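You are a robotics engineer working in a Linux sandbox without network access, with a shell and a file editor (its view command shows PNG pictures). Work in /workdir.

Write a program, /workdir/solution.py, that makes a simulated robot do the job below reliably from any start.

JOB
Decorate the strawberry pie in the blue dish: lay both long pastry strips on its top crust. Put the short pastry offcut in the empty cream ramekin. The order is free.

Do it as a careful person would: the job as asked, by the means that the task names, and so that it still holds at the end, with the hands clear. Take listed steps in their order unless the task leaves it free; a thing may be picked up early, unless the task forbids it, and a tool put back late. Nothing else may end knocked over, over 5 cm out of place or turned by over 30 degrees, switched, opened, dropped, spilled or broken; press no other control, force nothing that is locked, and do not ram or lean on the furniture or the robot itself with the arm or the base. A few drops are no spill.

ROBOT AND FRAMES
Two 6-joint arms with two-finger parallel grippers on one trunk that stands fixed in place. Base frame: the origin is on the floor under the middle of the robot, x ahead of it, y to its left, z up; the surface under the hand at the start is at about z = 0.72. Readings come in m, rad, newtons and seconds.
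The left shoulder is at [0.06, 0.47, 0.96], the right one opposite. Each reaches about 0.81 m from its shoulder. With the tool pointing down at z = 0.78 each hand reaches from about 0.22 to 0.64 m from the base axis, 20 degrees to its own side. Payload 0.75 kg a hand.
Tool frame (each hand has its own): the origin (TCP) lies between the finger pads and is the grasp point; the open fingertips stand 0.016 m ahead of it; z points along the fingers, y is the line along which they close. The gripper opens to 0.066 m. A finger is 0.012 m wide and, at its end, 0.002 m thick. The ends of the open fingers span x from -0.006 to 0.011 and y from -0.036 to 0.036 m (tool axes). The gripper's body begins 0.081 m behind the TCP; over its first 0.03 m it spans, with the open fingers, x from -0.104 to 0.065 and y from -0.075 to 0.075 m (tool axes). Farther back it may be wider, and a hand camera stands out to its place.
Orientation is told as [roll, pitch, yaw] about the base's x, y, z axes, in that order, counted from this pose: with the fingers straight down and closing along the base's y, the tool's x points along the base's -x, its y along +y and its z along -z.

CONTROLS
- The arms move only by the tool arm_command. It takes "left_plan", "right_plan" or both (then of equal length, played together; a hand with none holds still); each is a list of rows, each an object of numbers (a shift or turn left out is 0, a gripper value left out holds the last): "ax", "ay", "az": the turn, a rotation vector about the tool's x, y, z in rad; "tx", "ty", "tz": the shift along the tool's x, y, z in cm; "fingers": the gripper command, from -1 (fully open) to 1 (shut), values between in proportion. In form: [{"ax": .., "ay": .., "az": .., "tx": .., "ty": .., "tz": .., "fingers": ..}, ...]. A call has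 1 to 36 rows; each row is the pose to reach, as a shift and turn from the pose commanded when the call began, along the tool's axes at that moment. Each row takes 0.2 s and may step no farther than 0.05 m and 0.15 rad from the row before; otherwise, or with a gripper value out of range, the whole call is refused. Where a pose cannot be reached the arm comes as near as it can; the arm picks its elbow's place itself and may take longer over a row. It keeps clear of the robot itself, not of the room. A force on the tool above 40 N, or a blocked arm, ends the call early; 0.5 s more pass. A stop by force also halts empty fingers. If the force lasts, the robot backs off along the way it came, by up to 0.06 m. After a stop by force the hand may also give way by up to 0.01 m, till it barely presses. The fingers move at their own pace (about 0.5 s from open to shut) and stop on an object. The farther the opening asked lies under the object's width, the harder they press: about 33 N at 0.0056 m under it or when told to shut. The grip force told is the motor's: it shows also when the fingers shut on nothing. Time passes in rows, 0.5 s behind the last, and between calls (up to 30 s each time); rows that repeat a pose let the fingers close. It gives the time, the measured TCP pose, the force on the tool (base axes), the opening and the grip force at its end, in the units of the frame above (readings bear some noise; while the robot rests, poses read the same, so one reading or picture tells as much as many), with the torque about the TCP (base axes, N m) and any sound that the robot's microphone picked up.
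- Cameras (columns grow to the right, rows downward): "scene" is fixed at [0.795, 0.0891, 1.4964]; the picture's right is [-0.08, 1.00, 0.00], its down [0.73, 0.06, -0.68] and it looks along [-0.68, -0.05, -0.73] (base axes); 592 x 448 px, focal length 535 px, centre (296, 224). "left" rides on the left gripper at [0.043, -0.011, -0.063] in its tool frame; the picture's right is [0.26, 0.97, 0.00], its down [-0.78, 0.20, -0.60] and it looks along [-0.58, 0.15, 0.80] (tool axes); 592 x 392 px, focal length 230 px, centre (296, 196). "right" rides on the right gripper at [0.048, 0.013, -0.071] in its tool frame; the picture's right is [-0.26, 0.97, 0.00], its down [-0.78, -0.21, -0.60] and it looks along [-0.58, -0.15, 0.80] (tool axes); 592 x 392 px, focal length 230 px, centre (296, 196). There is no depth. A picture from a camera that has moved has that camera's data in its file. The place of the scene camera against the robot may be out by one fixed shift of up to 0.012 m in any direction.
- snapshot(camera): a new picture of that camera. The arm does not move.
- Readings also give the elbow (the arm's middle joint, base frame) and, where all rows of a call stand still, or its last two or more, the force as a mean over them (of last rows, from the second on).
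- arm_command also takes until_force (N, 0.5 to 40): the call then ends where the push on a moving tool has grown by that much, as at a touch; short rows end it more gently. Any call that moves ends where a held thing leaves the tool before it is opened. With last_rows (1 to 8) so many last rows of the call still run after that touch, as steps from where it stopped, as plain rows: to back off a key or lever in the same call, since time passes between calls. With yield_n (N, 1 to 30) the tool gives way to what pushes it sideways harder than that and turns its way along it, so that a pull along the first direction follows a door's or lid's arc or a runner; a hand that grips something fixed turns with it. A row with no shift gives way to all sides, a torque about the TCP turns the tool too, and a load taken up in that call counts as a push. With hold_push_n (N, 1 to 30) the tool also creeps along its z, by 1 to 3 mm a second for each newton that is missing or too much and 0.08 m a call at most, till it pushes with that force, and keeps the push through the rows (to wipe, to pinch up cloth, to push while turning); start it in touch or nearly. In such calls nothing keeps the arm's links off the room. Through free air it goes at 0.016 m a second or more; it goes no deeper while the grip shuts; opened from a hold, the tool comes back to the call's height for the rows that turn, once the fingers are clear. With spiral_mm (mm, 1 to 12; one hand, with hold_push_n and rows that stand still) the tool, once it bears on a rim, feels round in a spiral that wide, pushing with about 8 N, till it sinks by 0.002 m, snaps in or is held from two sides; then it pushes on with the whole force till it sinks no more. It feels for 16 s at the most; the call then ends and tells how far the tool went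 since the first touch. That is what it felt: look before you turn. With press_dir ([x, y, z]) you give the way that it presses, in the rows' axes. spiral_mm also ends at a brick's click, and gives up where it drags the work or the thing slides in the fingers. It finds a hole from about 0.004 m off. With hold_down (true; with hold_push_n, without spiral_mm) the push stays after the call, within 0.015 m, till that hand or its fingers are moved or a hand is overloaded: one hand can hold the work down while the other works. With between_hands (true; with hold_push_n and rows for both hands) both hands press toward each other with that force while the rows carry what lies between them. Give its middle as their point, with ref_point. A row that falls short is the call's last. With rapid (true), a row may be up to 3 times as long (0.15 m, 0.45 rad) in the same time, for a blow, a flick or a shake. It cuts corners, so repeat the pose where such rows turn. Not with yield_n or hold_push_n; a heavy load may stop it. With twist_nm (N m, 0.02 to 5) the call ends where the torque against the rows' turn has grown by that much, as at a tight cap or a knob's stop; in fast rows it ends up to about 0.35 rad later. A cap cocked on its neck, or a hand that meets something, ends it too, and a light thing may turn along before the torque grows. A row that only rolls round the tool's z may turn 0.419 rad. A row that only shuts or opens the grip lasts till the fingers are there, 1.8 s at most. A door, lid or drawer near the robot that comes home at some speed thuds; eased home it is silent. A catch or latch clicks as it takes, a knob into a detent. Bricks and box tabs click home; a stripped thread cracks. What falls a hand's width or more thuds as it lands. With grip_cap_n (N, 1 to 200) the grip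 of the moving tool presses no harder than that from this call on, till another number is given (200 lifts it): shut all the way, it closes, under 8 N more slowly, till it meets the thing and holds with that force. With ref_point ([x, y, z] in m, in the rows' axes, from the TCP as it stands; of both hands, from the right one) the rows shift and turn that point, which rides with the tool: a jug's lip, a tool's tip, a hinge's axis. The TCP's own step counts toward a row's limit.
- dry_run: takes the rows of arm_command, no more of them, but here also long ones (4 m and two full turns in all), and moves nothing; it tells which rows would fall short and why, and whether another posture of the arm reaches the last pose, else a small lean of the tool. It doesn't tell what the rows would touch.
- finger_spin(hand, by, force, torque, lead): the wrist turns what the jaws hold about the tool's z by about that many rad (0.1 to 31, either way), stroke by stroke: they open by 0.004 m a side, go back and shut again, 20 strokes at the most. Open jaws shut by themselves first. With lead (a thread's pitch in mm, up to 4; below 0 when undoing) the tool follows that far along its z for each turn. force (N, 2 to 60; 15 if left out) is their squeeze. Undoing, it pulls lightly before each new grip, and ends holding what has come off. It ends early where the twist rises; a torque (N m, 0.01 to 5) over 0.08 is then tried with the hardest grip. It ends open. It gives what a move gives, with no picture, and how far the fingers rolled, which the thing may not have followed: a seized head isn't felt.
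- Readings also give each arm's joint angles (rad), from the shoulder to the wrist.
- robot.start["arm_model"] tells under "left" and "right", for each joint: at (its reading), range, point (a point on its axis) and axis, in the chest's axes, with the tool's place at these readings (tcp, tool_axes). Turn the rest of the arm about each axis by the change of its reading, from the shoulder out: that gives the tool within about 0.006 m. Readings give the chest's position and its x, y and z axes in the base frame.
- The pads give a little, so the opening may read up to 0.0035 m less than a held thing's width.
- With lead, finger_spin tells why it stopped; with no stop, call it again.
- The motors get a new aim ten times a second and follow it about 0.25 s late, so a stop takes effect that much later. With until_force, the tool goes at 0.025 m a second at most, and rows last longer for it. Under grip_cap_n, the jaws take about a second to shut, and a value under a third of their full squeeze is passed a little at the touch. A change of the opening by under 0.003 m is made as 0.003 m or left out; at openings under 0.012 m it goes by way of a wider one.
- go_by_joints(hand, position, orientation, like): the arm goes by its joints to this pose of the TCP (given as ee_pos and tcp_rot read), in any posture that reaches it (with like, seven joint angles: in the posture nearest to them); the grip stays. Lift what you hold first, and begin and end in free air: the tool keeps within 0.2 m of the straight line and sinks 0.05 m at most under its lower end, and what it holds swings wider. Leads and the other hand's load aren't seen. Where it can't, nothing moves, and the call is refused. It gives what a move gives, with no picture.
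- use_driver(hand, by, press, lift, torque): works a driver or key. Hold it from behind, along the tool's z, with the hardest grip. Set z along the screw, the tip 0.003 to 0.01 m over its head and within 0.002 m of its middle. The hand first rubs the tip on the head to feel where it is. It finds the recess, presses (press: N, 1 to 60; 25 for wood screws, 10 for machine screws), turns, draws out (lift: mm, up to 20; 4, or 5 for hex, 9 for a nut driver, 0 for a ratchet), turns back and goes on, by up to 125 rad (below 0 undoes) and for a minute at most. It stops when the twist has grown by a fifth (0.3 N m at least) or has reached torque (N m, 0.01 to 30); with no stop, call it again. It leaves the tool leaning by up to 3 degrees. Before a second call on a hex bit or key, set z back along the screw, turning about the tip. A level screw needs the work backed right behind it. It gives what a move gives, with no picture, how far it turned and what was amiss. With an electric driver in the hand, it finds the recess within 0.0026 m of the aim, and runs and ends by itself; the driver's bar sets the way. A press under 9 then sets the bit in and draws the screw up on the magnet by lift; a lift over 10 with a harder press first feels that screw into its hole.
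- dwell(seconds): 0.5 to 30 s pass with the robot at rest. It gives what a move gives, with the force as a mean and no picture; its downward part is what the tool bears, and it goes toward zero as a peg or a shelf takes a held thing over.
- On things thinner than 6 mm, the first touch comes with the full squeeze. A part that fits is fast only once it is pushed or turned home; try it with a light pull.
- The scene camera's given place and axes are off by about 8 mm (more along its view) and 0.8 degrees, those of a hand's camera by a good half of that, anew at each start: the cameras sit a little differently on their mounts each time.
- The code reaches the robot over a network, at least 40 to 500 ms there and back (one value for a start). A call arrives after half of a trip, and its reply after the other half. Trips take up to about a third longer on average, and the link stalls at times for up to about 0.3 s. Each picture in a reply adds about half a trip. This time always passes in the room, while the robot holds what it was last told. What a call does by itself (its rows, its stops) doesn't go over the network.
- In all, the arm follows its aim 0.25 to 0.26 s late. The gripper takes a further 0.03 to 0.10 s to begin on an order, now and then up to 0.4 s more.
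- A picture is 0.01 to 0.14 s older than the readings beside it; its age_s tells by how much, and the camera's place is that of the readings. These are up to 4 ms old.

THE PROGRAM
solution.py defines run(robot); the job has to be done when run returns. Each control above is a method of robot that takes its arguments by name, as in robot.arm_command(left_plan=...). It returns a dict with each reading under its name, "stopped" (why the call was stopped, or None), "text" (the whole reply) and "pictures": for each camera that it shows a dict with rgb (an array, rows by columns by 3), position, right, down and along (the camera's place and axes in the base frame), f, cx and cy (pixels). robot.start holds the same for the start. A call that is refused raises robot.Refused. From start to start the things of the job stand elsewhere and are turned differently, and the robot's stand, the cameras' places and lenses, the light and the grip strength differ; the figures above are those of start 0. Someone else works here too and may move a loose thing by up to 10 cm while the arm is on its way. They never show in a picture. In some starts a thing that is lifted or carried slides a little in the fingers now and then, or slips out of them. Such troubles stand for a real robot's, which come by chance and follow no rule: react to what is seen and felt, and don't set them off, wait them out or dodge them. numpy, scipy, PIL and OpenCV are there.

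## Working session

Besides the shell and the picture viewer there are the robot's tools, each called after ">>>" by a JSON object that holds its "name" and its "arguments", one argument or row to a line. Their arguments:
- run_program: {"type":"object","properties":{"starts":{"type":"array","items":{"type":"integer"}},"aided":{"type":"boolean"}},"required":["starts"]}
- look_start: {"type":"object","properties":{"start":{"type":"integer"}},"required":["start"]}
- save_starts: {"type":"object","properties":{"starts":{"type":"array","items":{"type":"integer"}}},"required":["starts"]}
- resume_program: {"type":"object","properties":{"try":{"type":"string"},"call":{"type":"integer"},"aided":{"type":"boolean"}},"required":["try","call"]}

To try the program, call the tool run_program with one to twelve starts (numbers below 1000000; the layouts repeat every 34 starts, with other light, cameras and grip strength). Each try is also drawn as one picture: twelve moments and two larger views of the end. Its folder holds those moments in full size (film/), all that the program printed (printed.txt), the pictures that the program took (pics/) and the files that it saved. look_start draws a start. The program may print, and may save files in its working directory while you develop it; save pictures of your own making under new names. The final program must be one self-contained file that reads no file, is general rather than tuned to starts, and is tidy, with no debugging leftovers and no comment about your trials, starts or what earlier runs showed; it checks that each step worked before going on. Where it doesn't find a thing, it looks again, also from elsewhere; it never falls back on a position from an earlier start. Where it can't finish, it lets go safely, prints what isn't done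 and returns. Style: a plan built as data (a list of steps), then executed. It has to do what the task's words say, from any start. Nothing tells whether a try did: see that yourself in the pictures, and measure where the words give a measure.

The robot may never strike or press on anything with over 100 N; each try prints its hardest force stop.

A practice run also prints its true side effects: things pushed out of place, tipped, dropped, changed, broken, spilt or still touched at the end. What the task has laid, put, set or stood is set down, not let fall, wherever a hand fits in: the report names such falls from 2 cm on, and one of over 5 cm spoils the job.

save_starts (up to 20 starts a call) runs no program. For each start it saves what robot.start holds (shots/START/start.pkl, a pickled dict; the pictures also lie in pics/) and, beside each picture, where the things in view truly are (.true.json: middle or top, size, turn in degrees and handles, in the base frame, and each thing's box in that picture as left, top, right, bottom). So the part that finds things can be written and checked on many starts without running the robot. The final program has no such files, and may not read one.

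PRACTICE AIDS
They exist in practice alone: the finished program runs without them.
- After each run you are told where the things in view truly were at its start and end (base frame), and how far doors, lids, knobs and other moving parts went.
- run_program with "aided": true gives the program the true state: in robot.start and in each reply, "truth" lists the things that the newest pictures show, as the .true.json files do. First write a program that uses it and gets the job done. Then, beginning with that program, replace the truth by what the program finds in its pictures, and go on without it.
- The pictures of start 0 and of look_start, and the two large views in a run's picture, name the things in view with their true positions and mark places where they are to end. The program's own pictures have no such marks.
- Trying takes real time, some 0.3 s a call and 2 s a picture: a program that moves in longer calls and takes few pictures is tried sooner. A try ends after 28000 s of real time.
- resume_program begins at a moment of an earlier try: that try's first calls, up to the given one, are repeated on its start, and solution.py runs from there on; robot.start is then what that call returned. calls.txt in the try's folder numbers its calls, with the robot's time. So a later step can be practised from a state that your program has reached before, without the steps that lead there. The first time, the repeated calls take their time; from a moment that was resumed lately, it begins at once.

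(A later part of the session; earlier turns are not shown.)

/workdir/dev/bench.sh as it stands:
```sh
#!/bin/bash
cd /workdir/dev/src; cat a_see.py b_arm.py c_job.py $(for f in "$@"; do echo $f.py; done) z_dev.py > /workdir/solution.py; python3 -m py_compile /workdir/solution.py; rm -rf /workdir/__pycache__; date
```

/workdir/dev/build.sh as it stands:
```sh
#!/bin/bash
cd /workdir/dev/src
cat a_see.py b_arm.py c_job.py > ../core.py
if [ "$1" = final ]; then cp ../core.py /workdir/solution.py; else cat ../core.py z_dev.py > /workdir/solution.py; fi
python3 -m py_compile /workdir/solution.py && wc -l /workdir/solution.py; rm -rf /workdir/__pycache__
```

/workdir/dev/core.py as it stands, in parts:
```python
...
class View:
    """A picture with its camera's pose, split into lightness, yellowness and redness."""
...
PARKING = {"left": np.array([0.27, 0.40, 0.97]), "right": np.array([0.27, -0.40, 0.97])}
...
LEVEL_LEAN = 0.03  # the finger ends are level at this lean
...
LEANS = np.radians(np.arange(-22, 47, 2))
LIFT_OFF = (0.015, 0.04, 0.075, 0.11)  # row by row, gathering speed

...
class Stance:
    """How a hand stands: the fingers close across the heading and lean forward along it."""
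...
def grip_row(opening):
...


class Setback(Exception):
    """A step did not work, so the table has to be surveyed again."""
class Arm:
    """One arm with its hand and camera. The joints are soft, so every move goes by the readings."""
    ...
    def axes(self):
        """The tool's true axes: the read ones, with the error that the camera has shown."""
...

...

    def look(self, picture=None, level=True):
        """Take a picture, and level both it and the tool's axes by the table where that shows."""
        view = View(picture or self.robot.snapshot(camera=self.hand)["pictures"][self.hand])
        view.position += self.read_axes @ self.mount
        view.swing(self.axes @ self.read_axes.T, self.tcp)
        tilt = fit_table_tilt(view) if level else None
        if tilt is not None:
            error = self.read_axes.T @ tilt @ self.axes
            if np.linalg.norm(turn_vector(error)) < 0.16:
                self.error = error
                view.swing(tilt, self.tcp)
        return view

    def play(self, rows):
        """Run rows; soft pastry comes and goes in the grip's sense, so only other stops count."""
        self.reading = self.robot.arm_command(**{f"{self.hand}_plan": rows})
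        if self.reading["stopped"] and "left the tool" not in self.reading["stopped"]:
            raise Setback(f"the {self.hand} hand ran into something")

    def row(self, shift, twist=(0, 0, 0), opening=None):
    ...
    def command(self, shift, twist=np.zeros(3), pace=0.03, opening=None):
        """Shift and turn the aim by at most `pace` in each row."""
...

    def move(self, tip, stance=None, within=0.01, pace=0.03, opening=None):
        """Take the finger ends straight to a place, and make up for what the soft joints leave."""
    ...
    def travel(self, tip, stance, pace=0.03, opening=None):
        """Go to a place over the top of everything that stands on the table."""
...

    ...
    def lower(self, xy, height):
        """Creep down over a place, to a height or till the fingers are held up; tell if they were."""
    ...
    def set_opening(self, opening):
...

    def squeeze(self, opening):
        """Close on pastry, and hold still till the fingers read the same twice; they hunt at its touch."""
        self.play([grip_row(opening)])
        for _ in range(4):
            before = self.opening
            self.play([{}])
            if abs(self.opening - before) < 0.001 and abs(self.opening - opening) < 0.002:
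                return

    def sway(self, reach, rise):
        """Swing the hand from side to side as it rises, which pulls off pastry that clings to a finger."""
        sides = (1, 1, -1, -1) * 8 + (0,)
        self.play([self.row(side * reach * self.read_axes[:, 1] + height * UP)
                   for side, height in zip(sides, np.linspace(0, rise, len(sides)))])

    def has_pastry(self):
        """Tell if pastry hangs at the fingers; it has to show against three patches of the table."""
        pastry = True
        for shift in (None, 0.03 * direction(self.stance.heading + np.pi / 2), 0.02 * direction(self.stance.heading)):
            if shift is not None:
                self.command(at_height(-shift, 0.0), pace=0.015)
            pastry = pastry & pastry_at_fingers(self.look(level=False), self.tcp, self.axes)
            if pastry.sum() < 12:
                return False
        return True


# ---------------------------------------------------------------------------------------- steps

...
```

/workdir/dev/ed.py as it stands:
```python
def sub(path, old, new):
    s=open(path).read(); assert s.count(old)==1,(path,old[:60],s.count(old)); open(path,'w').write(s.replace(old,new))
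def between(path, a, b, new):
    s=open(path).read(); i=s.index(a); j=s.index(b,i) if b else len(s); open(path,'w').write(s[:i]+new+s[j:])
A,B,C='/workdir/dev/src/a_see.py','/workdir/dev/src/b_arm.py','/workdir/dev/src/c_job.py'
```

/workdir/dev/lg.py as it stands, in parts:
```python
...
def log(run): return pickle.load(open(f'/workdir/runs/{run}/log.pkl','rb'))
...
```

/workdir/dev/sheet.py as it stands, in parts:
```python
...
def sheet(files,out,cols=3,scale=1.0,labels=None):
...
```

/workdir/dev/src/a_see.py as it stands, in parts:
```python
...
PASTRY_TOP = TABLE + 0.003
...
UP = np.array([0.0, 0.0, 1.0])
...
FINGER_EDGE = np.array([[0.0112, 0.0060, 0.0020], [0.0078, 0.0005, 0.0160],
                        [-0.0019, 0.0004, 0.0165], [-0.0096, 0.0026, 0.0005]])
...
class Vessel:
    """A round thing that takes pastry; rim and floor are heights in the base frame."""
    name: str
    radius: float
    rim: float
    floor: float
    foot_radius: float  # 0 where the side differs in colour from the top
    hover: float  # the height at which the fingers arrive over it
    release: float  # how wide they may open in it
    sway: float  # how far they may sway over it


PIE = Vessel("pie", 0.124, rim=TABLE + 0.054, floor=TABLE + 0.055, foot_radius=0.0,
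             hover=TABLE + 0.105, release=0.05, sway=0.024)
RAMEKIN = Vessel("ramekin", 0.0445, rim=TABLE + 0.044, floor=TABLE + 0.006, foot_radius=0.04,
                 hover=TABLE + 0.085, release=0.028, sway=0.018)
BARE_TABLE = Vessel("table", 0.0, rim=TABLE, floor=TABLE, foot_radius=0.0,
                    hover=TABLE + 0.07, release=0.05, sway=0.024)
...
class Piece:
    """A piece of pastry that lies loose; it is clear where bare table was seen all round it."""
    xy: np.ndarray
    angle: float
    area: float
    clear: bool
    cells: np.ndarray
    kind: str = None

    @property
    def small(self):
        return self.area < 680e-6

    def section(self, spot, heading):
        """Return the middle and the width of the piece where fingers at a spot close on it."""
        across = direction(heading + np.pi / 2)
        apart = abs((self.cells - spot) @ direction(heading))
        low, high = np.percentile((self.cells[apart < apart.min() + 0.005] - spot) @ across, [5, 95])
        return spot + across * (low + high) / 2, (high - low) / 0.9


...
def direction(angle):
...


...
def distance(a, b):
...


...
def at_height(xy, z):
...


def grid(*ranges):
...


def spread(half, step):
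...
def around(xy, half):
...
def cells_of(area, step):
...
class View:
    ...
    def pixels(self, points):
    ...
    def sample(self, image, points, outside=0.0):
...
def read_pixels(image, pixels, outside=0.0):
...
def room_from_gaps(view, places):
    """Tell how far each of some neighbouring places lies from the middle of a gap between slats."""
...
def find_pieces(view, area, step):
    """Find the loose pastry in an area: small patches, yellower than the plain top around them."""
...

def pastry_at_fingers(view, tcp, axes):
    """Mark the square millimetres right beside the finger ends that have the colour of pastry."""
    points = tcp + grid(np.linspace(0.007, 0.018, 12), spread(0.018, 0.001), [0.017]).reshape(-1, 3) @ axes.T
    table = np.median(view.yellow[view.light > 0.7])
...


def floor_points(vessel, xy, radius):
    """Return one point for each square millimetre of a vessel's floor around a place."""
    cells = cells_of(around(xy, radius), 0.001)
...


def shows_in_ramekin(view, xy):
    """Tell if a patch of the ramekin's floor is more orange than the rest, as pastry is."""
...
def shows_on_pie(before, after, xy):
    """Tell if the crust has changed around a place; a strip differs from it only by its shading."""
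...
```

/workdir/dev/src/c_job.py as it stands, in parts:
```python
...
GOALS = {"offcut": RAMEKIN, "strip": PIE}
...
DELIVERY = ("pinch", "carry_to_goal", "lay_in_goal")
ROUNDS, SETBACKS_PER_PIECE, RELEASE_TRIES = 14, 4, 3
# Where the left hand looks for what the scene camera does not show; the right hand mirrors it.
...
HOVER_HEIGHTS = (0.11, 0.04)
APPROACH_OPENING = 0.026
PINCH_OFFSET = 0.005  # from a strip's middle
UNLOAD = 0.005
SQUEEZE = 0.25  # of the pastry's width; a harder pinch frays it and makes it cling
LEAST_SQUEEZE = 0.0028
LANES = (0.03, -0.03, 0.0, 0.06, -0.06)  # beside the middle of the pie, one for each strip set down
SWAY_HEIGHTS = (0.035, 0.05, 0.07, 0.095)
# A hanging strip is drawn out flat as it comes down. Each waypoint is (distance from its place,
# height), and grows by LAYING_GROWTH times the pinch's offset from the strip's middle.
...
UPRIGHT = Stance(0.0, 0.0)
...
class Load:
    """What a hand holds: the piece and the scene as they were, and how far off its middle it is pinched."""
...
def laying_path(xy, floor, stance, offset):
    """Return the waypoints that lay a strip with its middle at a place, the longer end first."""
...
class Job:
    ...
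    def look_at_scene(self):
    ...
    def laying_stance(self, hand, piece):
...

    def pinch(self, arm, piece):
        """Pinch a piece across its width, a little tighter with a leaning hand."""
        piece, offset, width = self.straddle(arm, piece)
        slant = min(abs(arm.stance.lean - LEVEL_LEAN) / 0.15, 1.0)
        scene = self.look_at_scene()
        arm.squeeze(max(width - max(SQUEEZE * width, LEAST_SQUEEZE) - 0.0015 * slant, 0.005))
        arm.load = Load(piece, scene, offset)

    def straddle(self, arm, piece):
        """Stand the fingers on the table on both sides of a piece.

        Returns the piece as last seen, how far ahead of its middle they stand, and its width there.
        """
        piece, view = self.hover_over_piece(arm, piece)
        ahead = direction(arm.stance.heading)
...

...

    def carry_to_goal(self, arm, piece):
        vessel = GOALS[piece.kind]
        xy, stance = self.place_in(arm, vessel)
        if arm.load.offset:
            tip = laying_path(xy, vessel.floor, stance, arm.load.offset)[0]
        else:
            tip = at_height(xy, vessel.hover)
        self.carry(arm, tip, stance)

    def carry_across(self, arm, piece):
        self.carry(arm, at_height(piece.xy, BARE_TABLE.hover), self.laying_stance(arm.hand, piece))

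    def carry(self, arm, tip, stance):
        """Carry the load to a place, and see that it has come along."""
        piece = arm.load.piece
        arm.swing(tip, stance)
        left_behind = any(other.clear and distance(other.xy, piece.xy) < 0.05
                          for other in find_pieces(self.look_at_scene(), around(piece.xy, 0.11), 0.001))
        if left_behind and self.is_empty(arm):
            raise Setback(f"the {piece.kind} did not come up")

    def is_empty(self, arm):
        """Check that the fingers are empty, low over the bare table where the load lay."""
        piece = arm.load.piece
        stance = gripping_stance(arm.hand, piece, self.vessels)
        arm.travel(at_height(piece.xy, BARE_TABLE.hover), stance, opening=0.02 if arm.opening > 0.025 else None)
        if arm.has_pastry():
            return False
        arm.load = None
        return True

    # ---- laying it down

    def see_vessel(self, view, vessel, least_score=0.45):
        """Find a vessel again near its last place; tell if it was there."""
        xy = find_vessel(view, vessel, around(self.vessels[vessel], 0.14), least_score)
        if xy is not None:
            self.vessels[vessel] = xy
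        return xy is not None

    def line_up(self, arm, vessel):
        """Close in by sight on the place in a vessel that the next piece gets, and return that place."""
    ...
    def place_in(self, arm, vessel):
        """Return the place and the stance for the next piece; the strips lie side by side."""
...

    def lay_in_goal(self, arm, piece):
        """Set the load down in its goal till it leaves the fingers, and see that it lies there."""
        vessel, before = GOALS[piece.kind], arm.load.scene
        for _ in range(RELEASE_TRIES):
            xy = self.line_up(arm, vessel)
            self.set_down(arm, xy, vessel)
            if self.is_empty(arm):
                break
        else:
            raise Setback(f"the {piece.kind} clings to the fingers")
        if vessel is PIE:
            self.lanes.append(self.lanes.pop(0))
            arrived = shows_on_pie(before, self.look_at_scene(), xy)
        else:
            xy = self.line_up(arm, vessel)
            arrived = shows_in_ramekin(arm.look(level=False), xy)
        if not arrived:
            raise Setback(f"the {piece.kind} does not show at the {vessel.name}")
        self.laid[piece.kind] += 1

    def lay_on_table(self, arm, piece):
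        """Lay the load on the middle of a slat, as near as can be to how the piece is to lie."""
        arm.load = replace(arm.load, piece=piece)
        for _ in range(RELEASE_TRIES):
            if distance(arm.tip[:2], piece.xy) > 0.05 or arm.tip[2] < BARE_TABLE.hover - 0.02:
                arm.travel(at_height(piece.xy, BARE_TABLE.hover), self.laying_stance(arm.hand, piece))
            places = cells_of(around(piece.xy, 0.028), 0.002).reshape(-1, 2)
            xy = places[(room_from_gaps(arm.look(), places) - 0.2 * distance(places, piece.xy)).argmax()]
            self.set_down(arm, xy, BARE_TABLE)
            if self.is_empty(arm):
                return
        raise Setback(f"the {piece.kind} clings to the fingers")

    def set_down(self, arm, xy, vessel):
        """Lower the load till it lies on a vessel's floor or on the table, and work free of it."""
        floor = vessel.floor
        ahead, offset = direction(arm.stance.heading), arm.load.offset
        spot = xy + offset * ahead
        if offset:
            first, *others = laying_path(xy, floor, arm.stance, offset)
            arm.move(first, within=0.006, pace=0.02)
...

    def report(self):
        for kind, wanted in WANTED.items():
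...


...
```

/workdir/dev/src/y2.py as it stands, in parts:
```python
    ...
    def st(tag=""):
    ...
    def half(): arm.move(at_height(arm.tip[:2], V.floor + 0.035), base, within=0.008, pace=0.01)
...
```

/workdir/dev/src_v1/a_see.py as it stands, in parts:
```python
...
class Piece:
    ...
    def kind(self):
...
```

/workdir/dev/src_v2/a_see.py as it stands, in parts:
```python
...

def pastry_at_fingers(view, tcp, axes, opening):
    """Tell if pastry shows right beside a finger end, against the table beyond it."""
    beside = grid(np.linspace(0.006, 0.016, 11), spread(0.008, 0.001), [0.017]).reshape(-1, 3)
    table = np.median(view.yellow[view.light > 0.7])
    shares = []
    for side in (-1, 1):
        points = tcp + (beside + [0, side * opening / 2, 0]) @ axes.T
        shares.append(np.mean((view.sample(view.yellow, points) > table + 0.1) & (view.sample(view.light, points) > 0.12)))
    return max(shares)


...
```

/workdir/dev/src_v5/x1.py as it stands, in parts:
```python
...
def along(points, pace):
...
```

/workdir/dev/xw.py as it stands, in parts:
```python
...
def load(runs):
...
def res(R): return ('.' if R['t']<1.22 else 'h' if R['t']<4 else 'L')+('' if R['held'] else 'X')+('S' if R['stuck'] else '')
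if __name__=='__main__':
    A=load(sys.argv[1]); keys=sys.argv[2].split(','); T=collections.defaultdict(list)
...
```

View /workdir/dev/view/a.png

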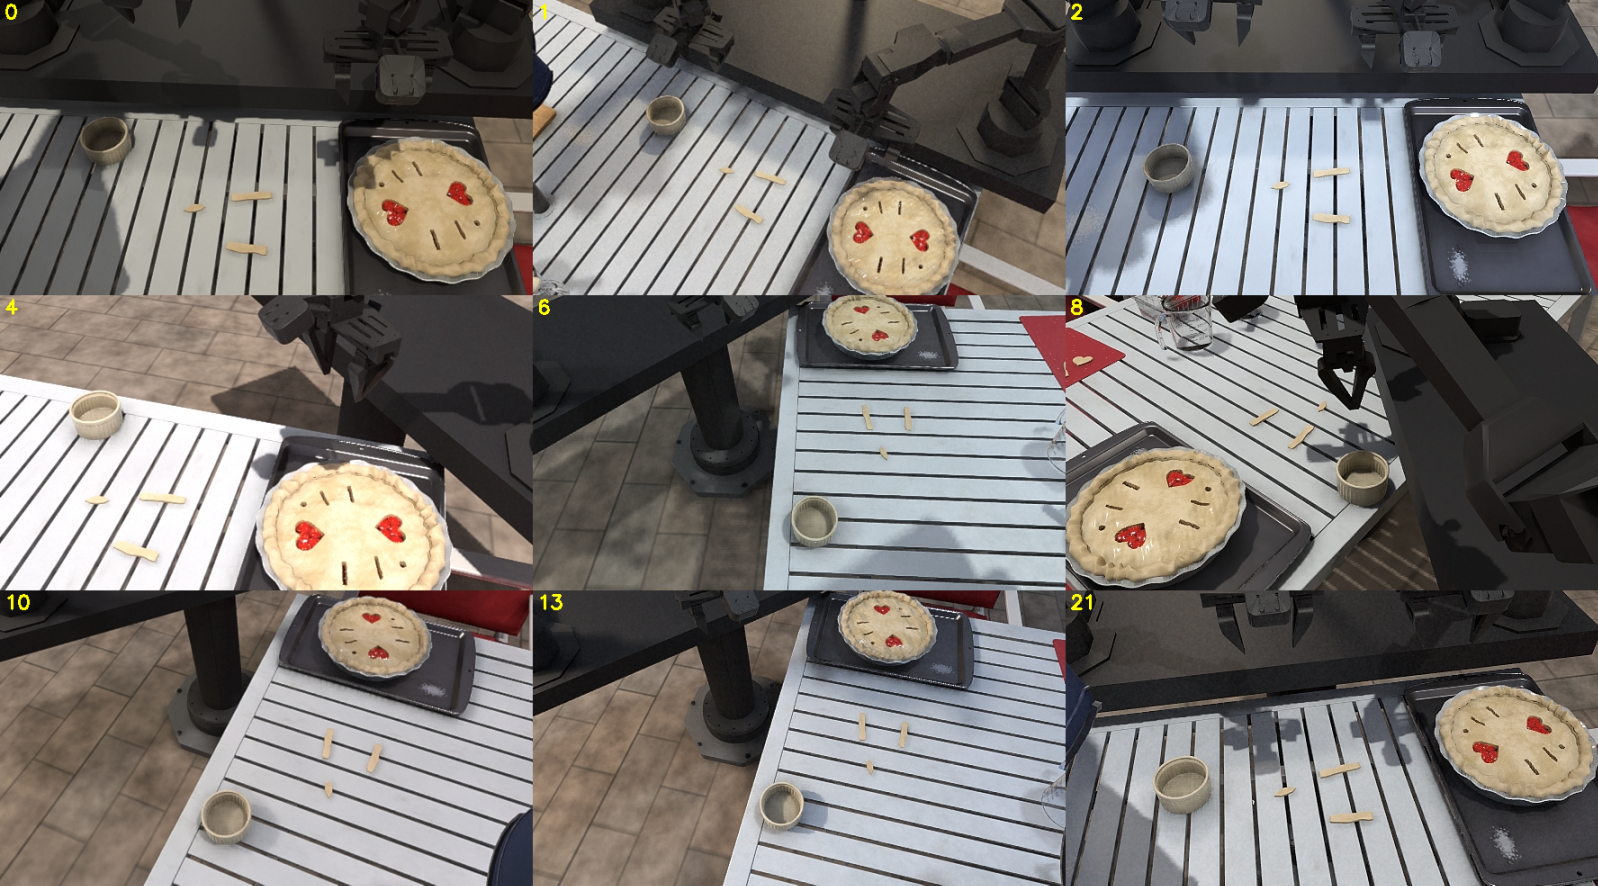

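```bash
cd /workdir && cat > /tmp/e.py <<'E'
import sys; sys.path.insert(0,'/workdir/dev')
from ed import *
# --- seeing
between(A,"def pastry_at_fingers","def floor_points",'''def pastry_at_fingers(view, tcp, axes, opening):
    """Tell for each finger end how much yellower than its flanks the thing is that hangs from it."""
    ends = tcp + (FINGER_EDGE[1] + [0, opening / 2, 0]) * [[1, -1, 1], [1, 1, 1]] @ axes.T
    arcs = np.arange(6, 24, 2)[:, None, None] * direction(np.radians(np.arange(-170, -10, 3)))
    yellow = read_pixels(view.yellow, view.pixels(ends)[:, None, None] + arcs)
    return np.median(yellow.max(axis=2) - np.percentile(yellow, 15, axis=2), axis=1)


''')
sub(A,"    sway: float  # how far they may sway over it\n","    wipe: float  # how far they may be wiped along its floor\n")
sub(A,"release=0.05, sway=0.024)\nRAMEKIN","release=0.05, wipe=0.025)\nRAMEKIN")
sub(A,"release=0.028, sway=0.018)","release=0.028, wipe=0.016)")
sub(A,'Vessel("table", 0.0, rim','Vessel("table", 0.045, rim')
sub(A,"release=0.05, sway=0.024)","release=0.05, wipe=0.025)")
# --- arm
sub(B,'''    def look(self, picture=None''','''    @property
    def push(self):
        """The upward force on the fingers, together with the joints' friction."""
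        return self.reading[f"{self.hand}_wrist_force"][2]

    def look(self, picture=None''')
sub(B,'''        """Run rows; soft pastry comes and goes in the grip's sense, so only other stops count."""
        self.reading = self.robot.arm_command(**{f"{self.hand}_plan": rows})
        if self.reading["stopped"] and "left the tool" not in self.reading["stopped"]:
            raise Setback(f"the {self.hand} hand ran into something")
''','''        """Run rows; soft pastry comes and goes in the grip's sense, so only other stops count."""
        self.reading = self.robot.arm_command(**{f"{self.hand}_plan": rows})
        if self.reading["stopped"] and "left the tool" not in self.reading["stopped"]:
            raise Setback(f"the {self.hand} hand ran into something")
''')
between(B,"    def squeeze(self",None,'''    def squeeze(self, opening):
        """Close on pastry, and tell if that went smoothly.

        At its touch the fingers may overshoot and come back, which leaves them loose in the dent.
        They then take longer than a row that stands still, or they do not keep their opening.
        """
        readings = []
        for row in ({}, {}, grip_row(opening), {}, {}):
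            self.play([row])
            readings.append((self.reading["time"], self.opening))
        times, openings = np.transpose(readings)
        still, closing, *waits = np.diff(times)
        return not 0.42 < closing - min(still, *waits) < 3 and np.ptp(openings[2:]) < 0.001

    def wipe(self, length, force, lowest):
        """Creep down till the fingers bear on something with a force, and draw them along it."""
        least = self.push
        for _ in range(16):
            if self.push > least + force or self.tip[2] < lowest:
                break
            self.command(-0.0015 * UP)
            least = min(least, self.push)
        self.command(at_height(length * direction(self.stance.heading), 0.0), pace=0.004)

    def shows_pastry(self):
        """Tell for each finger end if pastry seems to hang from it."""
        return pastry_at_fingers(self.look(level=False), self.tcp, self.axes, self.opening) > 0.11
''')
# --- job
sub(C,"ROUNDS, SETBACKS_PER_PIECE, RELEASE_TRIES = 14, 4, 3","ROUNDS, SETBACKS_PER_PIECE = 14, 4")
sub(C,"LEAST_SQUEEZE = 0.0028\n","LEAST_SQUEEZE = 0.0028\nSQUEEZE_IN_DENT = 0.0023\n")
sub(C,"SWAY_HEIGHTS = (0.035, 0.05, 0.07, 0.095)\n","WIPE_FORCES = (2.5, 3, 4, 4, 5, 5, 5, 5)  # newtons; soft food dents under more\nINSPECTION_LEAN = 0.68  # lets the camera see the finger ends against what lies beyond a vessel\n")
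between(C,"    def pinch(self","    def straddle",'''    def pinch(self, arm, piece):
        """Pinch a piece across its width, a little tighter with a leaning hand, and anew if it is loose."""
        piece, offset, width = self.straddle(arm, piece)
        tighter = 0.0015 * min(abs(arm.stance.lean - LEVEL_LEAN) / 0.15, 1.0)
        scene = self.look_at_scene()
        opening = width - max(SQUEEZE * width, LEAST_SQUEEZE) - tighter
        for tries_left in reversed(range(3)):
            if arm.squeeze(max(opening, LEAST_OPENING)) or opening < LEAST_OPENING or not tries_left:
                break
            arm.set_opening(APPROACH_OPENING)
            opening = width_at(arm.look(level=False), arm.tip[:2], arm.stance.heading) - SQUEEZE_IN_DENT - tighter
        arm.load = Load(piece, scene, offset)

''')
sub(C,"APPROACH_OPENING = 0.026\n","APPROACH_OPENING, LEAST_OPENING = 0.026, 0.005\n")
sub(A,"def pastry_at_fingers",'''def width_at(view, xy, heading):
    """Measure the pastry that lies along a heading, at a place between the open fingers."""
    across = spread(0.012, 0.0002)
    points = at_height(xy + grid(spread(0.003, 0.001), across) @ direction(heading + np.array([0, np.pi / 2])), PASTRY_TOP)
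    yellow, lit = view.sample(view.yellow, points), view.sample(view.light, points) > 0.16
    halfway = (np.median(yellow[:, abs(across) < 0.002]) + np.median(view.yellow[view.light > 0.7])) / 2
    return np.median(((yellow > halfway) & lit).sum(axis=1)) * 0.0002


def pastry_at_fingers''')
between(C,"    def carry_to_goal","    # ---- laying it down",'''    def carry_to_goal(self, arm, piece):
        vessel = GOALS[piece.kind]
        xy, stance = self.place_in(arm, vessel)
        if arm.load.offset:
            tip = laying_path(xy, vessel.floor, stance, arm.load.offset)[0]
        else:
            tip = at_height(xy, vessel.hover)
        self.carry(arm, tip, stance, vessel)

    def carry_across(self, arm, piece):
        self.carry(arm, at_height(piece.xy, BARE_TABLE.hover), self.laying_stance(arm.hand, piece), BARE_TABLE)

    def carry(self, arm, tip, stance, vessel):
        """Carry the load to a place over a vessel, and see that it has come along."""
        piece = arm.load.piece
        arm.swing(tip, stance)
        left_behind = any(other.clear and distance(other.xy, piece.xy) < 0.05
                          for other in find_pieces(self.look_at_scene(), around(piece.xy, 0.11), 0.001))
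        if left_behind and self.is_empty(arm, tip[:2], vessel):
            raise Setback(f"the {piece.kind} did not come up")

    def is_empty(self, arm, xy, vessel):
        """Check over a place in a vessel that nothing hangs from the fingers.

        Pastry has to show at the same finger against three backgrounds, as the room has yellow things too.
        """
        stance, pastry = arm.stance, True
        tip = at_height(xy + 0.35 * vessel.radius * direction(stance.heading), vessel.rim + 0.012 + 0.4 * vessel.radius)
        arm.move(at_height(xy, max(arm.tip[2], vessel.rim + 0.02)), pace=0.01)
        for swing in (0.0, 0.3, -0.3):
            arm.move(tip, Stance(stance.heading + swing, max(INSPECTION_LEAN, stance.lean)), 0.008, 0.02)
            pastry = pastry & arm.shows_pastry()
            if not pastry.any():
                arm.load = None
                break
        arm.move(at_height(xy, tip[2]), stance, pace=0.025)
        return arm.load is None

''')
between(C,"    def lay_in_goal","    def report",'''    def lay_in_goal(self, arm, piece):
        """Set the load down in its goal, and see that it lies there."""
        vessel, before = GOALS[piece.kind], arm.load.scene
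        xy = self.line_up(arm, vessel)
        self.set_down(arm, xy, vessel)
        if vessel is PIE:
            self.lanes.append(self.lanes.pop(0))
            arm.travel(PARKING[arm.hand], UPRIGHT)
            arrived = shows_on_pie(before, self.look_at_scene(), xy)
        else:
            xy = self.line_up(arm, vessel)
            arrived = shows_in_ramekin(arm.look(level=False), xy)
        if not arrived:
            raise Setback(f"the {piece.kind} does not show at the {vessel.name}")
        self.laid[piece.kind] += 1

    def lay_on_table(self, arm, piece):
        """Lay the load on the middle of a slat, as near as can be to how the piece is to lie."""
        if distance(arm.tip[:2], piece.xy) > 0.05 or arm.tip[2] < BARE_TABLE.hover - 0.02:
            arm.travel(at_height(piece.xy, BARE_TABLE.hover), self.laying_stance(arm.hand, piece))
        places = cells_of(around(piece.xy, 0.028), 0.002).reshape(-1, 2)
        xy = places[(room_from_gaps(arm.look(), places) - 0.2 * distance(places, piece.xy)).argmax()]
        self.set_down(arm, xy, BARE_TABLE)

    def set_down(self, arm, xy, vessel):
        """Lower the load till it lies on a vessel's floor or on the table, and let go of it."""
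        floor, offset = vessel.floor, arm.load.offset
        spot = xy + offset * direction(arm.stance.heading)
        if offset:
            first, *others = laying_path(xy, floor, arm.stance, offset)
            arm.move(first, within=0.006, pace=0.02)
            for waypoint in others:
                arm.command(waypoint - arm.tip, pace=0.006)
        elif vessel is BARE_TABLE:
            arm.move(at_height(spot, floor + 0.03), within=0.006, pace=0.02)
        self.lower_into(arm, spot, vessel)
        arm.set_opening(vessel.release)
        self.work_free(arm, spot, vessel)

    def lower_into(self, arm, xy, vessel):
        arm.lower(xy, vessel.floor + 0.006 + 0.005 * abs(np.sin(arm.stance.lean)))
        if arm.tip[2] > vessel.floor + 0.025:
            raise Setback("the fingers were held up on their way down")

    def work_free(self, arm, xy, vessel):
        """Draw the open fingers away; pastry that clings to them is wiped off where it is to stay."""
        for count, force in enumerate(WIPE_FORCES):
            if self.is_empty(arm, xy, vessel):
                return
            if vessel is RAMEKIN:
                xy = self.line_up(arm, vessel)
            self.lower_into(arm, xy, vessel)
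            arm.wipe((-1) ** count * vessel.wipe, force, vessel.floor - 0.008)
            xy = arm.tip[:2] if vessel is RAMEKIN else xy
        if not self.is_empty(arm, xy, vessel):
            raise Setback(f"the {arm.load.piece.kind} clings to the fingers")

''')
E
python3 /tmp/e.py && cat > dev/src/probe.py <<'E'


# ---- development probes
def _state(arm, r=None):
    r = r or arm.robot.snapshot(camera=arm.hand)
    T = [t for t in r.get("truth", []) if t["name"] in ("pastry strip", "pastry offcut")]
    if not T: return "?"
    t = max(T, key=lambda t: t["top_z"] - 0.3 * max(distance(t["centre"][:2], arm.tip[:2]) - 0.03, 0)); c = np.array(t["corners"])
    d = distance(t["centre"][:2], arm.tip[:2])
    if d > 0.11: return "gone"
    held = t["top_z"] > arm.tip[2] - 0.012
    return ("H" if held else "f") + f"{distance(c[:, None], c).max()*1000:.0f}" + ("" if held or t["centre"][2] < 0.76 else f"^{t['top_z']*1000-775:.0f}")
def _wrap(cls, name, after=None, before=None):
    f = getattr(cls, name)
    def g(*a, **k):
        if before: before(*a)
        r = f(*a, **k)
        if after: after(r, *a)
        return r
    g.__name__ = name; setattr(cls, name, g)
_say = lambda *a: print(*a, end=" ")
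_AIDED = lambda arm: "truth" in arm.robot.start
def _before(job, arm, p):
    if "vary" in globals(): vary(job, arm, p)
_wrap(Job, "straddle", lambda r, job, arm, p: _say(f"{p.kind[0]}{p.xy[0]*100:.0f}{arm.hand[0].upper()}" + (f" l{np.degrees(arm.stance.lean):.0f}" if abs(arm.stance.lean - 0.03) > 0.03 else "") + (f" @{r[1]*1000:.0f}" if abs(r[1]) > 0.006 else "") + f" {r[2]*1000:.1f}"), _before)
_wrap(Arm, "squeeze", lambda r, arm, w: _say(f">{w*1000:.1f}" + ("" if r else "!")))
_wrap(Job, "set_down", before=lambda job, arm, xy, v: _say(">" + v.name[0], _state(arm) if _AIDED(arm) else ""))
_wrap(Job, "lay_in_goal", lambda r, job, arm, p: print("ok"))
_wrap(Arm, "wipe", lambda r, arm, *a: _say("w"))
_checks = []; TRUST = True
def _shows(arm):
    r = arm.robot.snapshot(camera=arm.hand); v = arm.look(r["pictures"][arm.hand], level=False)
    s = pastry_at_fingers(v, arm.tcp, arm.axes, arm.opening); st = _state(arm, r) if _AIDED(arm) else "?"
    _checks.append(dict(rgb=v.rgb, position=v.position, cam=v.axes, f=v.focal, centre=v.centre, tcp=arm.tcp, axes=arm.axes, opening=arm.opening, state=st, hand=arm.hand, group=_group[0]))
    _pickle.dump(_checks, open("checks.pkl", "wb")); _last.append((s, st))
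    return s > CLING_CONTRAST if TRUST else np.array([st[0] == "H" or len(_last) < 3] * 2)
Arm.shows_pastry = _shows
_group, _last = [0], []
def _ie0(*a): _group[0] += 1; _last.clear()
_wrap(Job, "is_empty", lambda r, *a: _say(("" if _last[-1][1] == "?" else _last[-1][1] + ":") + f"{np.min([s for s, _ in _last], axis=0).max()*100:.0f}" + "yn"[int(r)]), _ie0)
E
python3 - <<'E'
import sys; sys.path.insert(0,'/workdir/dev')
from ed import *
sub(B,"self.opening) > 0.11","self.opening) > CLING_CONTRAST")
sub(B,"LIFT_OFF = (0.015","CLING_CONTRAST = 0.11\nLIFT_OFF = (0.015")
E
cat > dev/src/m.py <<'E'
TRUST = False
def vary(job, arm, p):
    global PINCH_OFFSET
    PINCH_OFFSET = 0.014 if p.kind == "strip" and p.xy[0] > 0.4 and not job.setbacks["strip"] else 0.005
E
dev/bench.sh probe m
```

```text
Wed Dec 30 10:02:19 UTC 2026
```

>>> {"name": "run_program", "arguments": {
  "starts": [0,2,3,9],
  "aided": true
}}

```text
start 0: the program ran to its end; ended at 198 s after 186 calls; force stops 0; side effects: none; picture: runs/059_start0/film.png
truly, at the start (base frame, m): pastry offcut middle [0.379, -0.07, 0.722]; ramekin middle [0.255, -0.263, 0.743], turned -52.0 degrees; pastry strip middle [0.349, 0.028, 0.722]; strawberry pie middle [0.372, 0.337, 0.753]; pastry strip middle [0.449, 0.035, 0.722]; pie dish middle [0.372, 0.334, 0.751], turned 0.0 degrees; baking sheet middle [0.39, 0.33, 0.729], turned 0.0 degrees
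truly, at the end (base frame, m): pastry offcut middle [0.26, -0.279, 0.733]; ramekin middle [0.255, -0.263, 0.743], turned -52.0 degrees; pastry strip middle [0.343, 0.321, 0.781]; strawberry pie middle [0.372, 0.336, 0.753]; pastry strip middle [0.376, 0.292, 0.777]; pie dish middle [0.372, 0.334, 0.751], turned 0.0 degrees; baking sheet middle [0.39, 0.33, 0.729], turned 0.0 degrees
o37R 14.7 >11.0 >r H33 f36:15n ok
s44L @14 16.6 >12.4! >10.7 >p H54 H59:3y w f62^6:3n ok
s34L 13.1 >9.8 >p H39 f55^15:3n ok
calls 187 real 633

start 2: the program ran to its end; ended at 194 s after 147 calls; force stops 0; side effects: none; picture: runs/059_start2/film.png
truly, at the start (base frame, m): pastry offcut middle [0.379, -0.07, 0.722]; ramekin middle [0.354, -0.291, 0.743], turned -179.0 degrees; pastry strip middle [0.349, 0.028, 0.722]; strawberry pie middle [0.372, 0.337, 0.753]; pastry strip middle [0.449, 0.035, 0.722]; pie dish middle [0.372, 0.334, 0.751], turned 0.0 degrees; baking sheet middle [0.39, 0.33, 0.729], turned 0.0 degrees
truly, at the end (base frame, m): pastry offcut middle [0.346, -0.295, 0.73]; ramekin middle [0.352, -0.291, 0.743], turned -178.0 degrees; pastry strip middle [0.336, 0.322, 0.781]; strawberry pie middle [0.372, 0.337, 0.753]; pastry strip middle [0.435, 0.316, 0.779]; pie dish middle [0.372, 0.334, 0.751], turned 0.0 degrees; baking sheet middle [0.39, 0.33, 0.729], turned 0.0 degrees
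o37R 14.7 >11.0 >r H37 f36:4n ok
s44L @14 16.7 >12.5 >p H53 f84^15:2n ok
s34L 13.7 >10.2 >p H37 f52^14:1n ok
calls 148 real 494

start 3: the program ran to its end; ended at 201 s after 167 calls; force stops 0; side effects: none; picture: runs/059_start3/film.png
truly, at the start (base frame, m): pastry offcut middle [0.379, -0.07, 0.722]; ramekin middle [0.28, -0.134, 0.743], turned 69.0 degrees; pastry strip middle [0.349, 0.028, 0.722]; strawberry pie middle [0.372, 0.337, 0.753]; pastry strip middle [0.449, 0.035, 0.722]; pie dish middle [0.372, 0.334, 0.751], turned 0.0 degrees; baking sheet middle [0.39, 0.33, 0.729], turned 0.0 degrees
truly, at the end (base frame, m): pastry offcut middle [0.282, -0.138, 0.73]; ramekin middle [0.28, -0.134, 0.743], turned 69.0 degrees; pastry strip middle [0.348, 0.314, 0.782]; strawberry pie middle [0.372, 0.337, 0.753]; pastry strip middle [0.4, 0.344, 0.779]; pie dish middle [0.372, 0.334, 0.751], turned 0.0 degrees; baking sheet middle [0.39, 0.33, 0.729], turned 0.0 degrees
o38R 14.0 >10.5! >9.3 >r H36 f37:4n ok
s45L @14 16.4 >12.2 >p H59 f68^10:1n ok
s35L 12.9 >9.6 >p H41 f53^15:1n ok
calls 168 real 441

start 9: the program ran to its end; ended at 171 s after 166 calls; force stops 0; side effects: none; picture: runs/059_start9/film.png
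truly, at the start (base frame, m): pastry offcut middle [0.379, -0.07, 0.722]; ramekin middle [0.275, -0.206, 0.743], turned -97.0 degrees; pastry strip middle [0.349, 0.028, 0.722]; strawberry pie middle [0.372, 0.337, 0.753]; pastry strip middle [0.449, 0.035, 0.722]; pie dish middle [0.372, 0.334, 0.751], turned 0.0 degrees; baking sheet middle [0.39, 0.33, 0.729], turned 0.0 degrees
truly, at the end (base frame, m): pastry offcut middle [0.258, -0.27, 0.73]; ramekin middle [0.261, -0.27, 0.743], turned -99.0 degrees; pastry strip middle [0.348, 0.318, 0.782]; strawberry pie middle [0.372, 0.337, 0.753]; pastry strip middle [0.398, 0.345, 0.778]; pie dish middle [0.372, 0.334, 0.751], turned 0.0 degrees; baking sheet middle [0.39, 0.33, 0.729], turned 0.0 degrees
o38R 14.4 >10.8! >16.5 >r H48 f54:7n ok
s45L @14 17.1 >12.8 >p H67 f78^6:2n ok
s35L 13.6 >10.2 >p H39 f58^14:11n ok
calls 167 real 397
```

```bash
cd /workdir && cat > dev/ck.py <<'E'
import sys,glob,pickle,numpy as np,cv2,os
sys.path.insert(0,'/workdir/dev')
from sheet import sheet
import core
def load(runs):
    out=[]
    for run in runs:
        for f in sorted(glob.glob(f'/workdir/runs/{run}*/checks.pkl')):
            for c in pickle.load(open(f,'rb')):
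                v=core.View(dict(rgb=c['rgb'],position=c['position'],right=c['cam'][:,0],down=c['cam'][:,1],along=c['cam'][:,2],f=c['f'],cx=c['centre'][0]+.5,cy=c['centre'][1]+.5))
                c['view']=v; c['run']=f.split('/')[-2].replace('_start','/'); c['score']=core.pastry_at_fingers(v,c['tcp'],c['axes'],c['opening']); out.append(c)
    return out
def show(C,cols=6,half=(70,70,130)):
    ims=[];labs=[]
    for c in C:
        v=c['view']; ends=c['tcp']+(core.FINGER_EDGE[1]+[0,c['opening']/2,0])*[[1,-1,1],[1,1,1]]@c['axes'].T; px=v.pixels(ends); m=px.mean(0).astype(int)
        im=np.ascontiguousarray(c['rgb'][...,::-1])
        for p in px: cv2.circle(im,tuple(int(round(x)) for x in p),1,(0,255,0),-1)
        ims.append(im[max(m[1]-half[0]-30,0):m[1]+half[1]-30,m[0]-half[2]:m[0]+half[2]]); labs.append(f"{c['run']} {c['group']} {c['state']} {np.round(c['score']*100).astype(int)}")
    H=min(i.shape[0] for i in ims)
    sheet([i[-H:] for i in ims],'/workdir/dev/view/a.png',cols,1,labs)
if __name__=='__main__':
    show(load(sys.argv[1:]))
E
dev/build.sh >/dev/null; python3 dev/ck.py 059
```

```text
(no output)
```

View /workdir/dev/view/a.png

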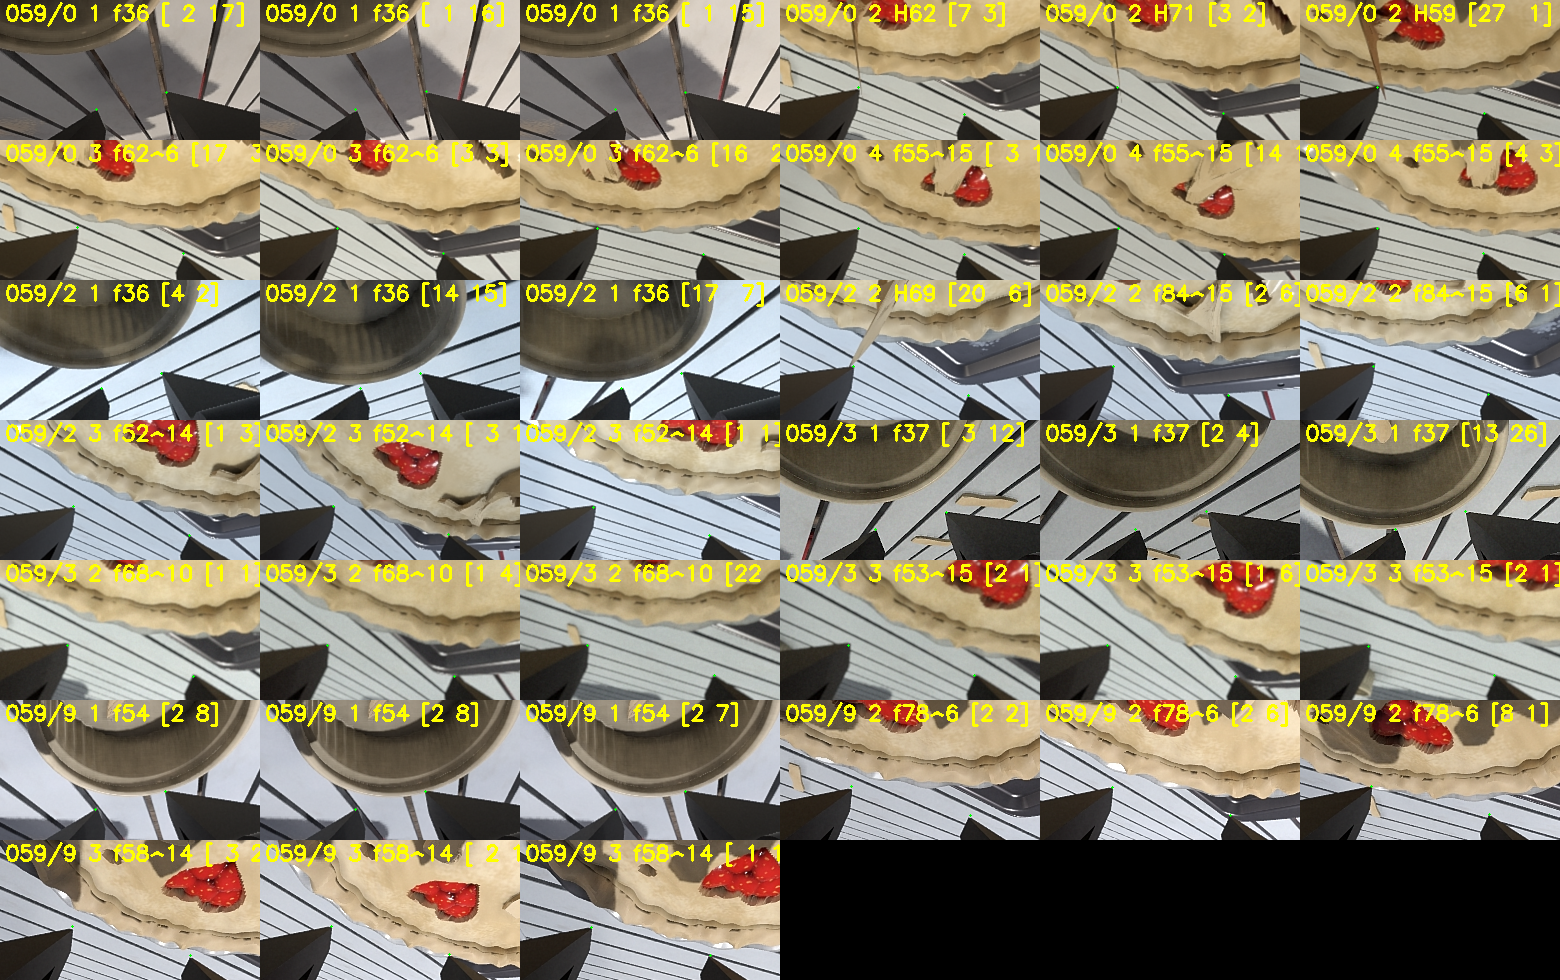

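```bash
cd /workdir && cat > dev/src/y3.py <<'E'


_pairs = []
def _held(arm, r):
    T = [t for t in r.get("truth", []) if t["name"] in ("pastry strip", "pastry offcut") and distance(t["centre"][:2], arm.tip[:2]) < 0.08]
    return any(t["top_z"] > arm.tip[2] - 0.012 for t in T)
def collect(arm, xy, V):
    for h in (0.035, 0.055) if V is PIE else (0.03, 0.055):
        arm.move(at_height(xy, V.floor + h), within=0.006, pace=0.01); P = []
        for w in (V.release, 0.014 if V is RAMEKIN else 0.024, V.release):
            arm.play([grip_row(w)] * 2); r = arm.robot.snapshot(camera=arm.hand); v = arm.look(r["pictures"][arm.hand], level=False)
            P.append(dict(rgb=v.rgb, position=v.position, cam=v.axes, f=v.focal, centre=v.centre, tcp=arm.tcp, axes=arm.axes, opening=arm.opening, held=_held(arm, r)))
        _pairs.append(dict(P=P, h=h, vessel=V.name, hand=arm.hand)); _pickle.dump(_pairs, open("pairs.pkl", "wb"))
    print("H" if P[-1]["held"] else "f", end=" ")
    return P[-1]["held"]
def run(robot):
    start = _pickle.load(open(f"/workdir/runs/{RUN}/log.pkl", "rb"))[0][2] if False else None
    for hand, V in (("left", PIE), ("right", RAMEKIN)):
        if abs(robot.start[hand + "_gripper_width"] - 0.05) < 0.003 or hand == "right": break
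    arm = Arm.__new__(Arm); arm.robot, arm.hand, arm.reading, arm.error, arm.mount = robot, hand, robot.start, np.eye(3), np.zeros(3)
    a = arm.axes; arm.stance = Stance(np.arctan2(-a[1, 0], -a[0, 0]), 0.03); xy = arm.tip[:2]
    for k, force in enumerate(WIPE_FORCES[:5]):
        if not collect(arm, xy, V): break
        arm.lower(xy, V.floor + 0.006); arm.wipe((-1) ** k * V.wipe, force, V.floor - 0.008); print(f"w{(arm.tip[2]-V.floor)*1000:.0f}", end=" ")
E
dev/bench.sh y3; python3 dev/lg.py 059_start0 calls | grep -E "set_opening" | awk '{print $1,$2,$3}' | tr '\n' ';';  python3 dev/lg.py 059_start2 calls | grep -E "set_opening" | awk '{print $1,$2,$3}' | tr '\n' ';'; python3 dev/lg.py 059_start9 crop 15 45; python3 dev/lg.py 059_start9 calls 18 36 | cut -c1-140
```

```text
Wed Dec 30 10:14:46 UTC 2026
37 set_opening/play r;85 set_opening/play l;102 set_opening/play l;172 set_opening/play l;39 set_opening/play r;86 set_opening/play l;133 set_opening/play l;18 straddle/play r 1 [ 0.1  0.  -5. ] t 18.4 [0.3807, -0.0728, 0.7346] F [-8.3, -6.9, 5.0] 0.0263 
19 snap
20 squeeze/play r 1 [0 0 0] t 19.4 [0.3807, -0.0728, 0.7346] F [-6.0, -6.6, 4.7] 0.0263 
21 squeeze/play r 1 [0 0 0] t 20.2 [0.3807, -0.0728, 0.7346] F [-6.1, -6.6, 5.8] 0.0263 
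22 squeeze/play r 1 [0 0 0] t 21.7 [0.3813, -0.074, 0.7346] F [-4.4, -3.0, 4.5] 0.0104 
23 squeeze/play r 1 [0 0 0] t 22.5 [0.3814, -0.074, 0.7347] F [-4.0, -2.8, 4.8] 0.0104 
24 squeeze/play r 1 [0 0 0] t 23.4 [0.3814, -0.074, 0.7347] F [-4.1, -3.1, 5.7] 0.0104 
25 set_opening/play r 2 [0 0 0] t 28.4 [0.3822, -0.0742, 0.7347] F [-0.9, 0.4, 5.3] 0.0255 
26 snap
27 squeeze/play r 1 [0 0 0] t 29.5 [0.3823, -0.0742, 0.7347] F [-0.1, -0.7, 4.4] 0.0255 
28 squeeze/play r 1 [0 0 0] t 30.3 [0.3823, -0.0742, 0.7347] F [-0.1, -0.3, 4.6] 0.0255 
29 squeeze/play r 1 [0 0 0] t 31.3 [0.3821, -0.0742, 0.7346] F [-0.9, -0.1, 5.3] 0.0157 
30 squeeze/play r 1 [0 0 0] t 32.2 [0.3821, -0.0742, 0.7346] F [-1.8, -0.6, 5.7] 0.0157 
31 squeeze/play r 1 [0 0 0] t 33.0 [0.3821, -0.0742, 0.7346] F [-1.3, -0.9, 5.3] 0.0157 
32 swing/play r 8 [ 90.3 130.3 -82.8] t 35.2 [0.2771, -0.1905, 0.8103] F [8.4, 10.2, -7.3] 0.0154 
33 snap
34 snap
35 move/play r 2 [  5.6   1.4 -55.5] t 36.8 [0.2736, -0.1965, 0.8633] F [1.0, 1.7, -8.1] 0.0154 
36 move/play r 12 [72.1  5.5 -1.2] t 39.8 [0.269, -0.2672, 0.8713] F [8.0, 9.3, -2.7] 0.0154 
```

View /workdir/dev/view/a.png

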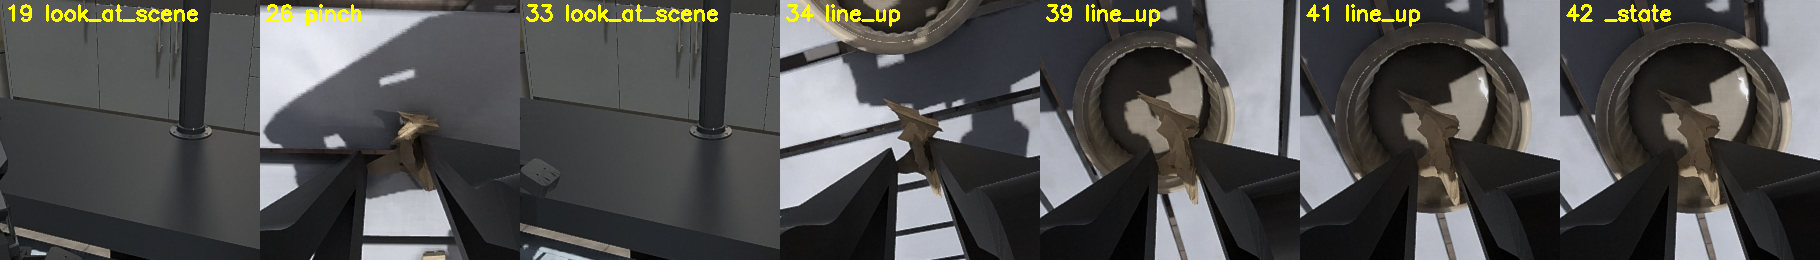

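>>> {"name": "resume_program", "arguments": {
  "try": "049_start9",
  "call": 91,
  "aided": true
}}

```text
start 9: the program ran to its end; ended at 246 s after 154 calls; force stops 0; side effects: pie is still touched; strip is still touched; picture: runs/060_start9/film.png
truly, at the start (base frame, m): pastry offcut middle [0.379, -0.07, 0.722]; ramekin middle [0.275, -0.206, 0.743], turned -97.0 degrees; pastry strip middle [0.349, 0.028, 0.722]; strawberry pie middle [0.372, 0.337, 0.753]; pastry strip middle [0.449, 0.035, 0.722]; pie dish middle [0.372, 0.334, 0.751], turned 0.0 degrees; baking sheet middle [0.39, 0.33, 0.729], turned 0.0 degrees
truly, at the end (base frame, m): pastry offcut middle [0.281, -0.21, 0.73]; ramekin middle [0.277, -0.207, 0.743], turned -98.0 degrees; pastry strip middle [0.349, 0.028, 0.722]; strawberry pie middle [0.373, 0.336, 0.753]; pastry strip middle [0.397, 0.341, 0.777]; pie dish middle [0.372, 0.334, 0.751], turned 0.0 degrees; baking sheet middle [0.39, 0.33, 0.729], turned 0.0 degrees
H w-3 H w-5 H w-6 H w-7 H w-8 calls 155 real 711
```

>>> {"name": "resume_program", "arguments": {
  "try": "049_start2",
  "call": 36,
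  "aided": true
}}

```text
start 2: the program ran to its end; ended at 90 s after 40 calls; force stops 0; side effects: none; picture: runs/061_start2/film.png
truly, at the start (base frame, m): pastry offcut middle [0.379, -0.07, 0.722]; ramekin middle [0.354, -0.291, 0.743], turned -179.0 degrees; pastry strip middle [0.349, 0.028, 0.722]; strawberry pie middle [0.372, 0.337, 0.753]; pastry strip middle [0.449, 0.035, 0.722]; pie dish middle [0.372, 0.334, 0.751], turned 0.0 degrees; baking sheet middle [0.39, 0.33, 0.729], turned 0.0 degrees
truly, at the end (base frame, m): pastry offcut middle [0.379, -0.305, 0.73]; ramekin middle [0.356, -0.285, 0.743], turned -178.0 degrees; pastry strip middle [0.349, 0.028, 0.722]; strawberry pie middle [0.372, 0.337, 0.753]; pastry strip middle [0.449, 0.035, 0.722]; pie dish middle [0.372, 0.334, 0.751], turned 0.0 degrees; baking sheet middle [0.39, 0.33, 0.729], turned 0.0 degrees
H w4 f calls 41 real 81
```

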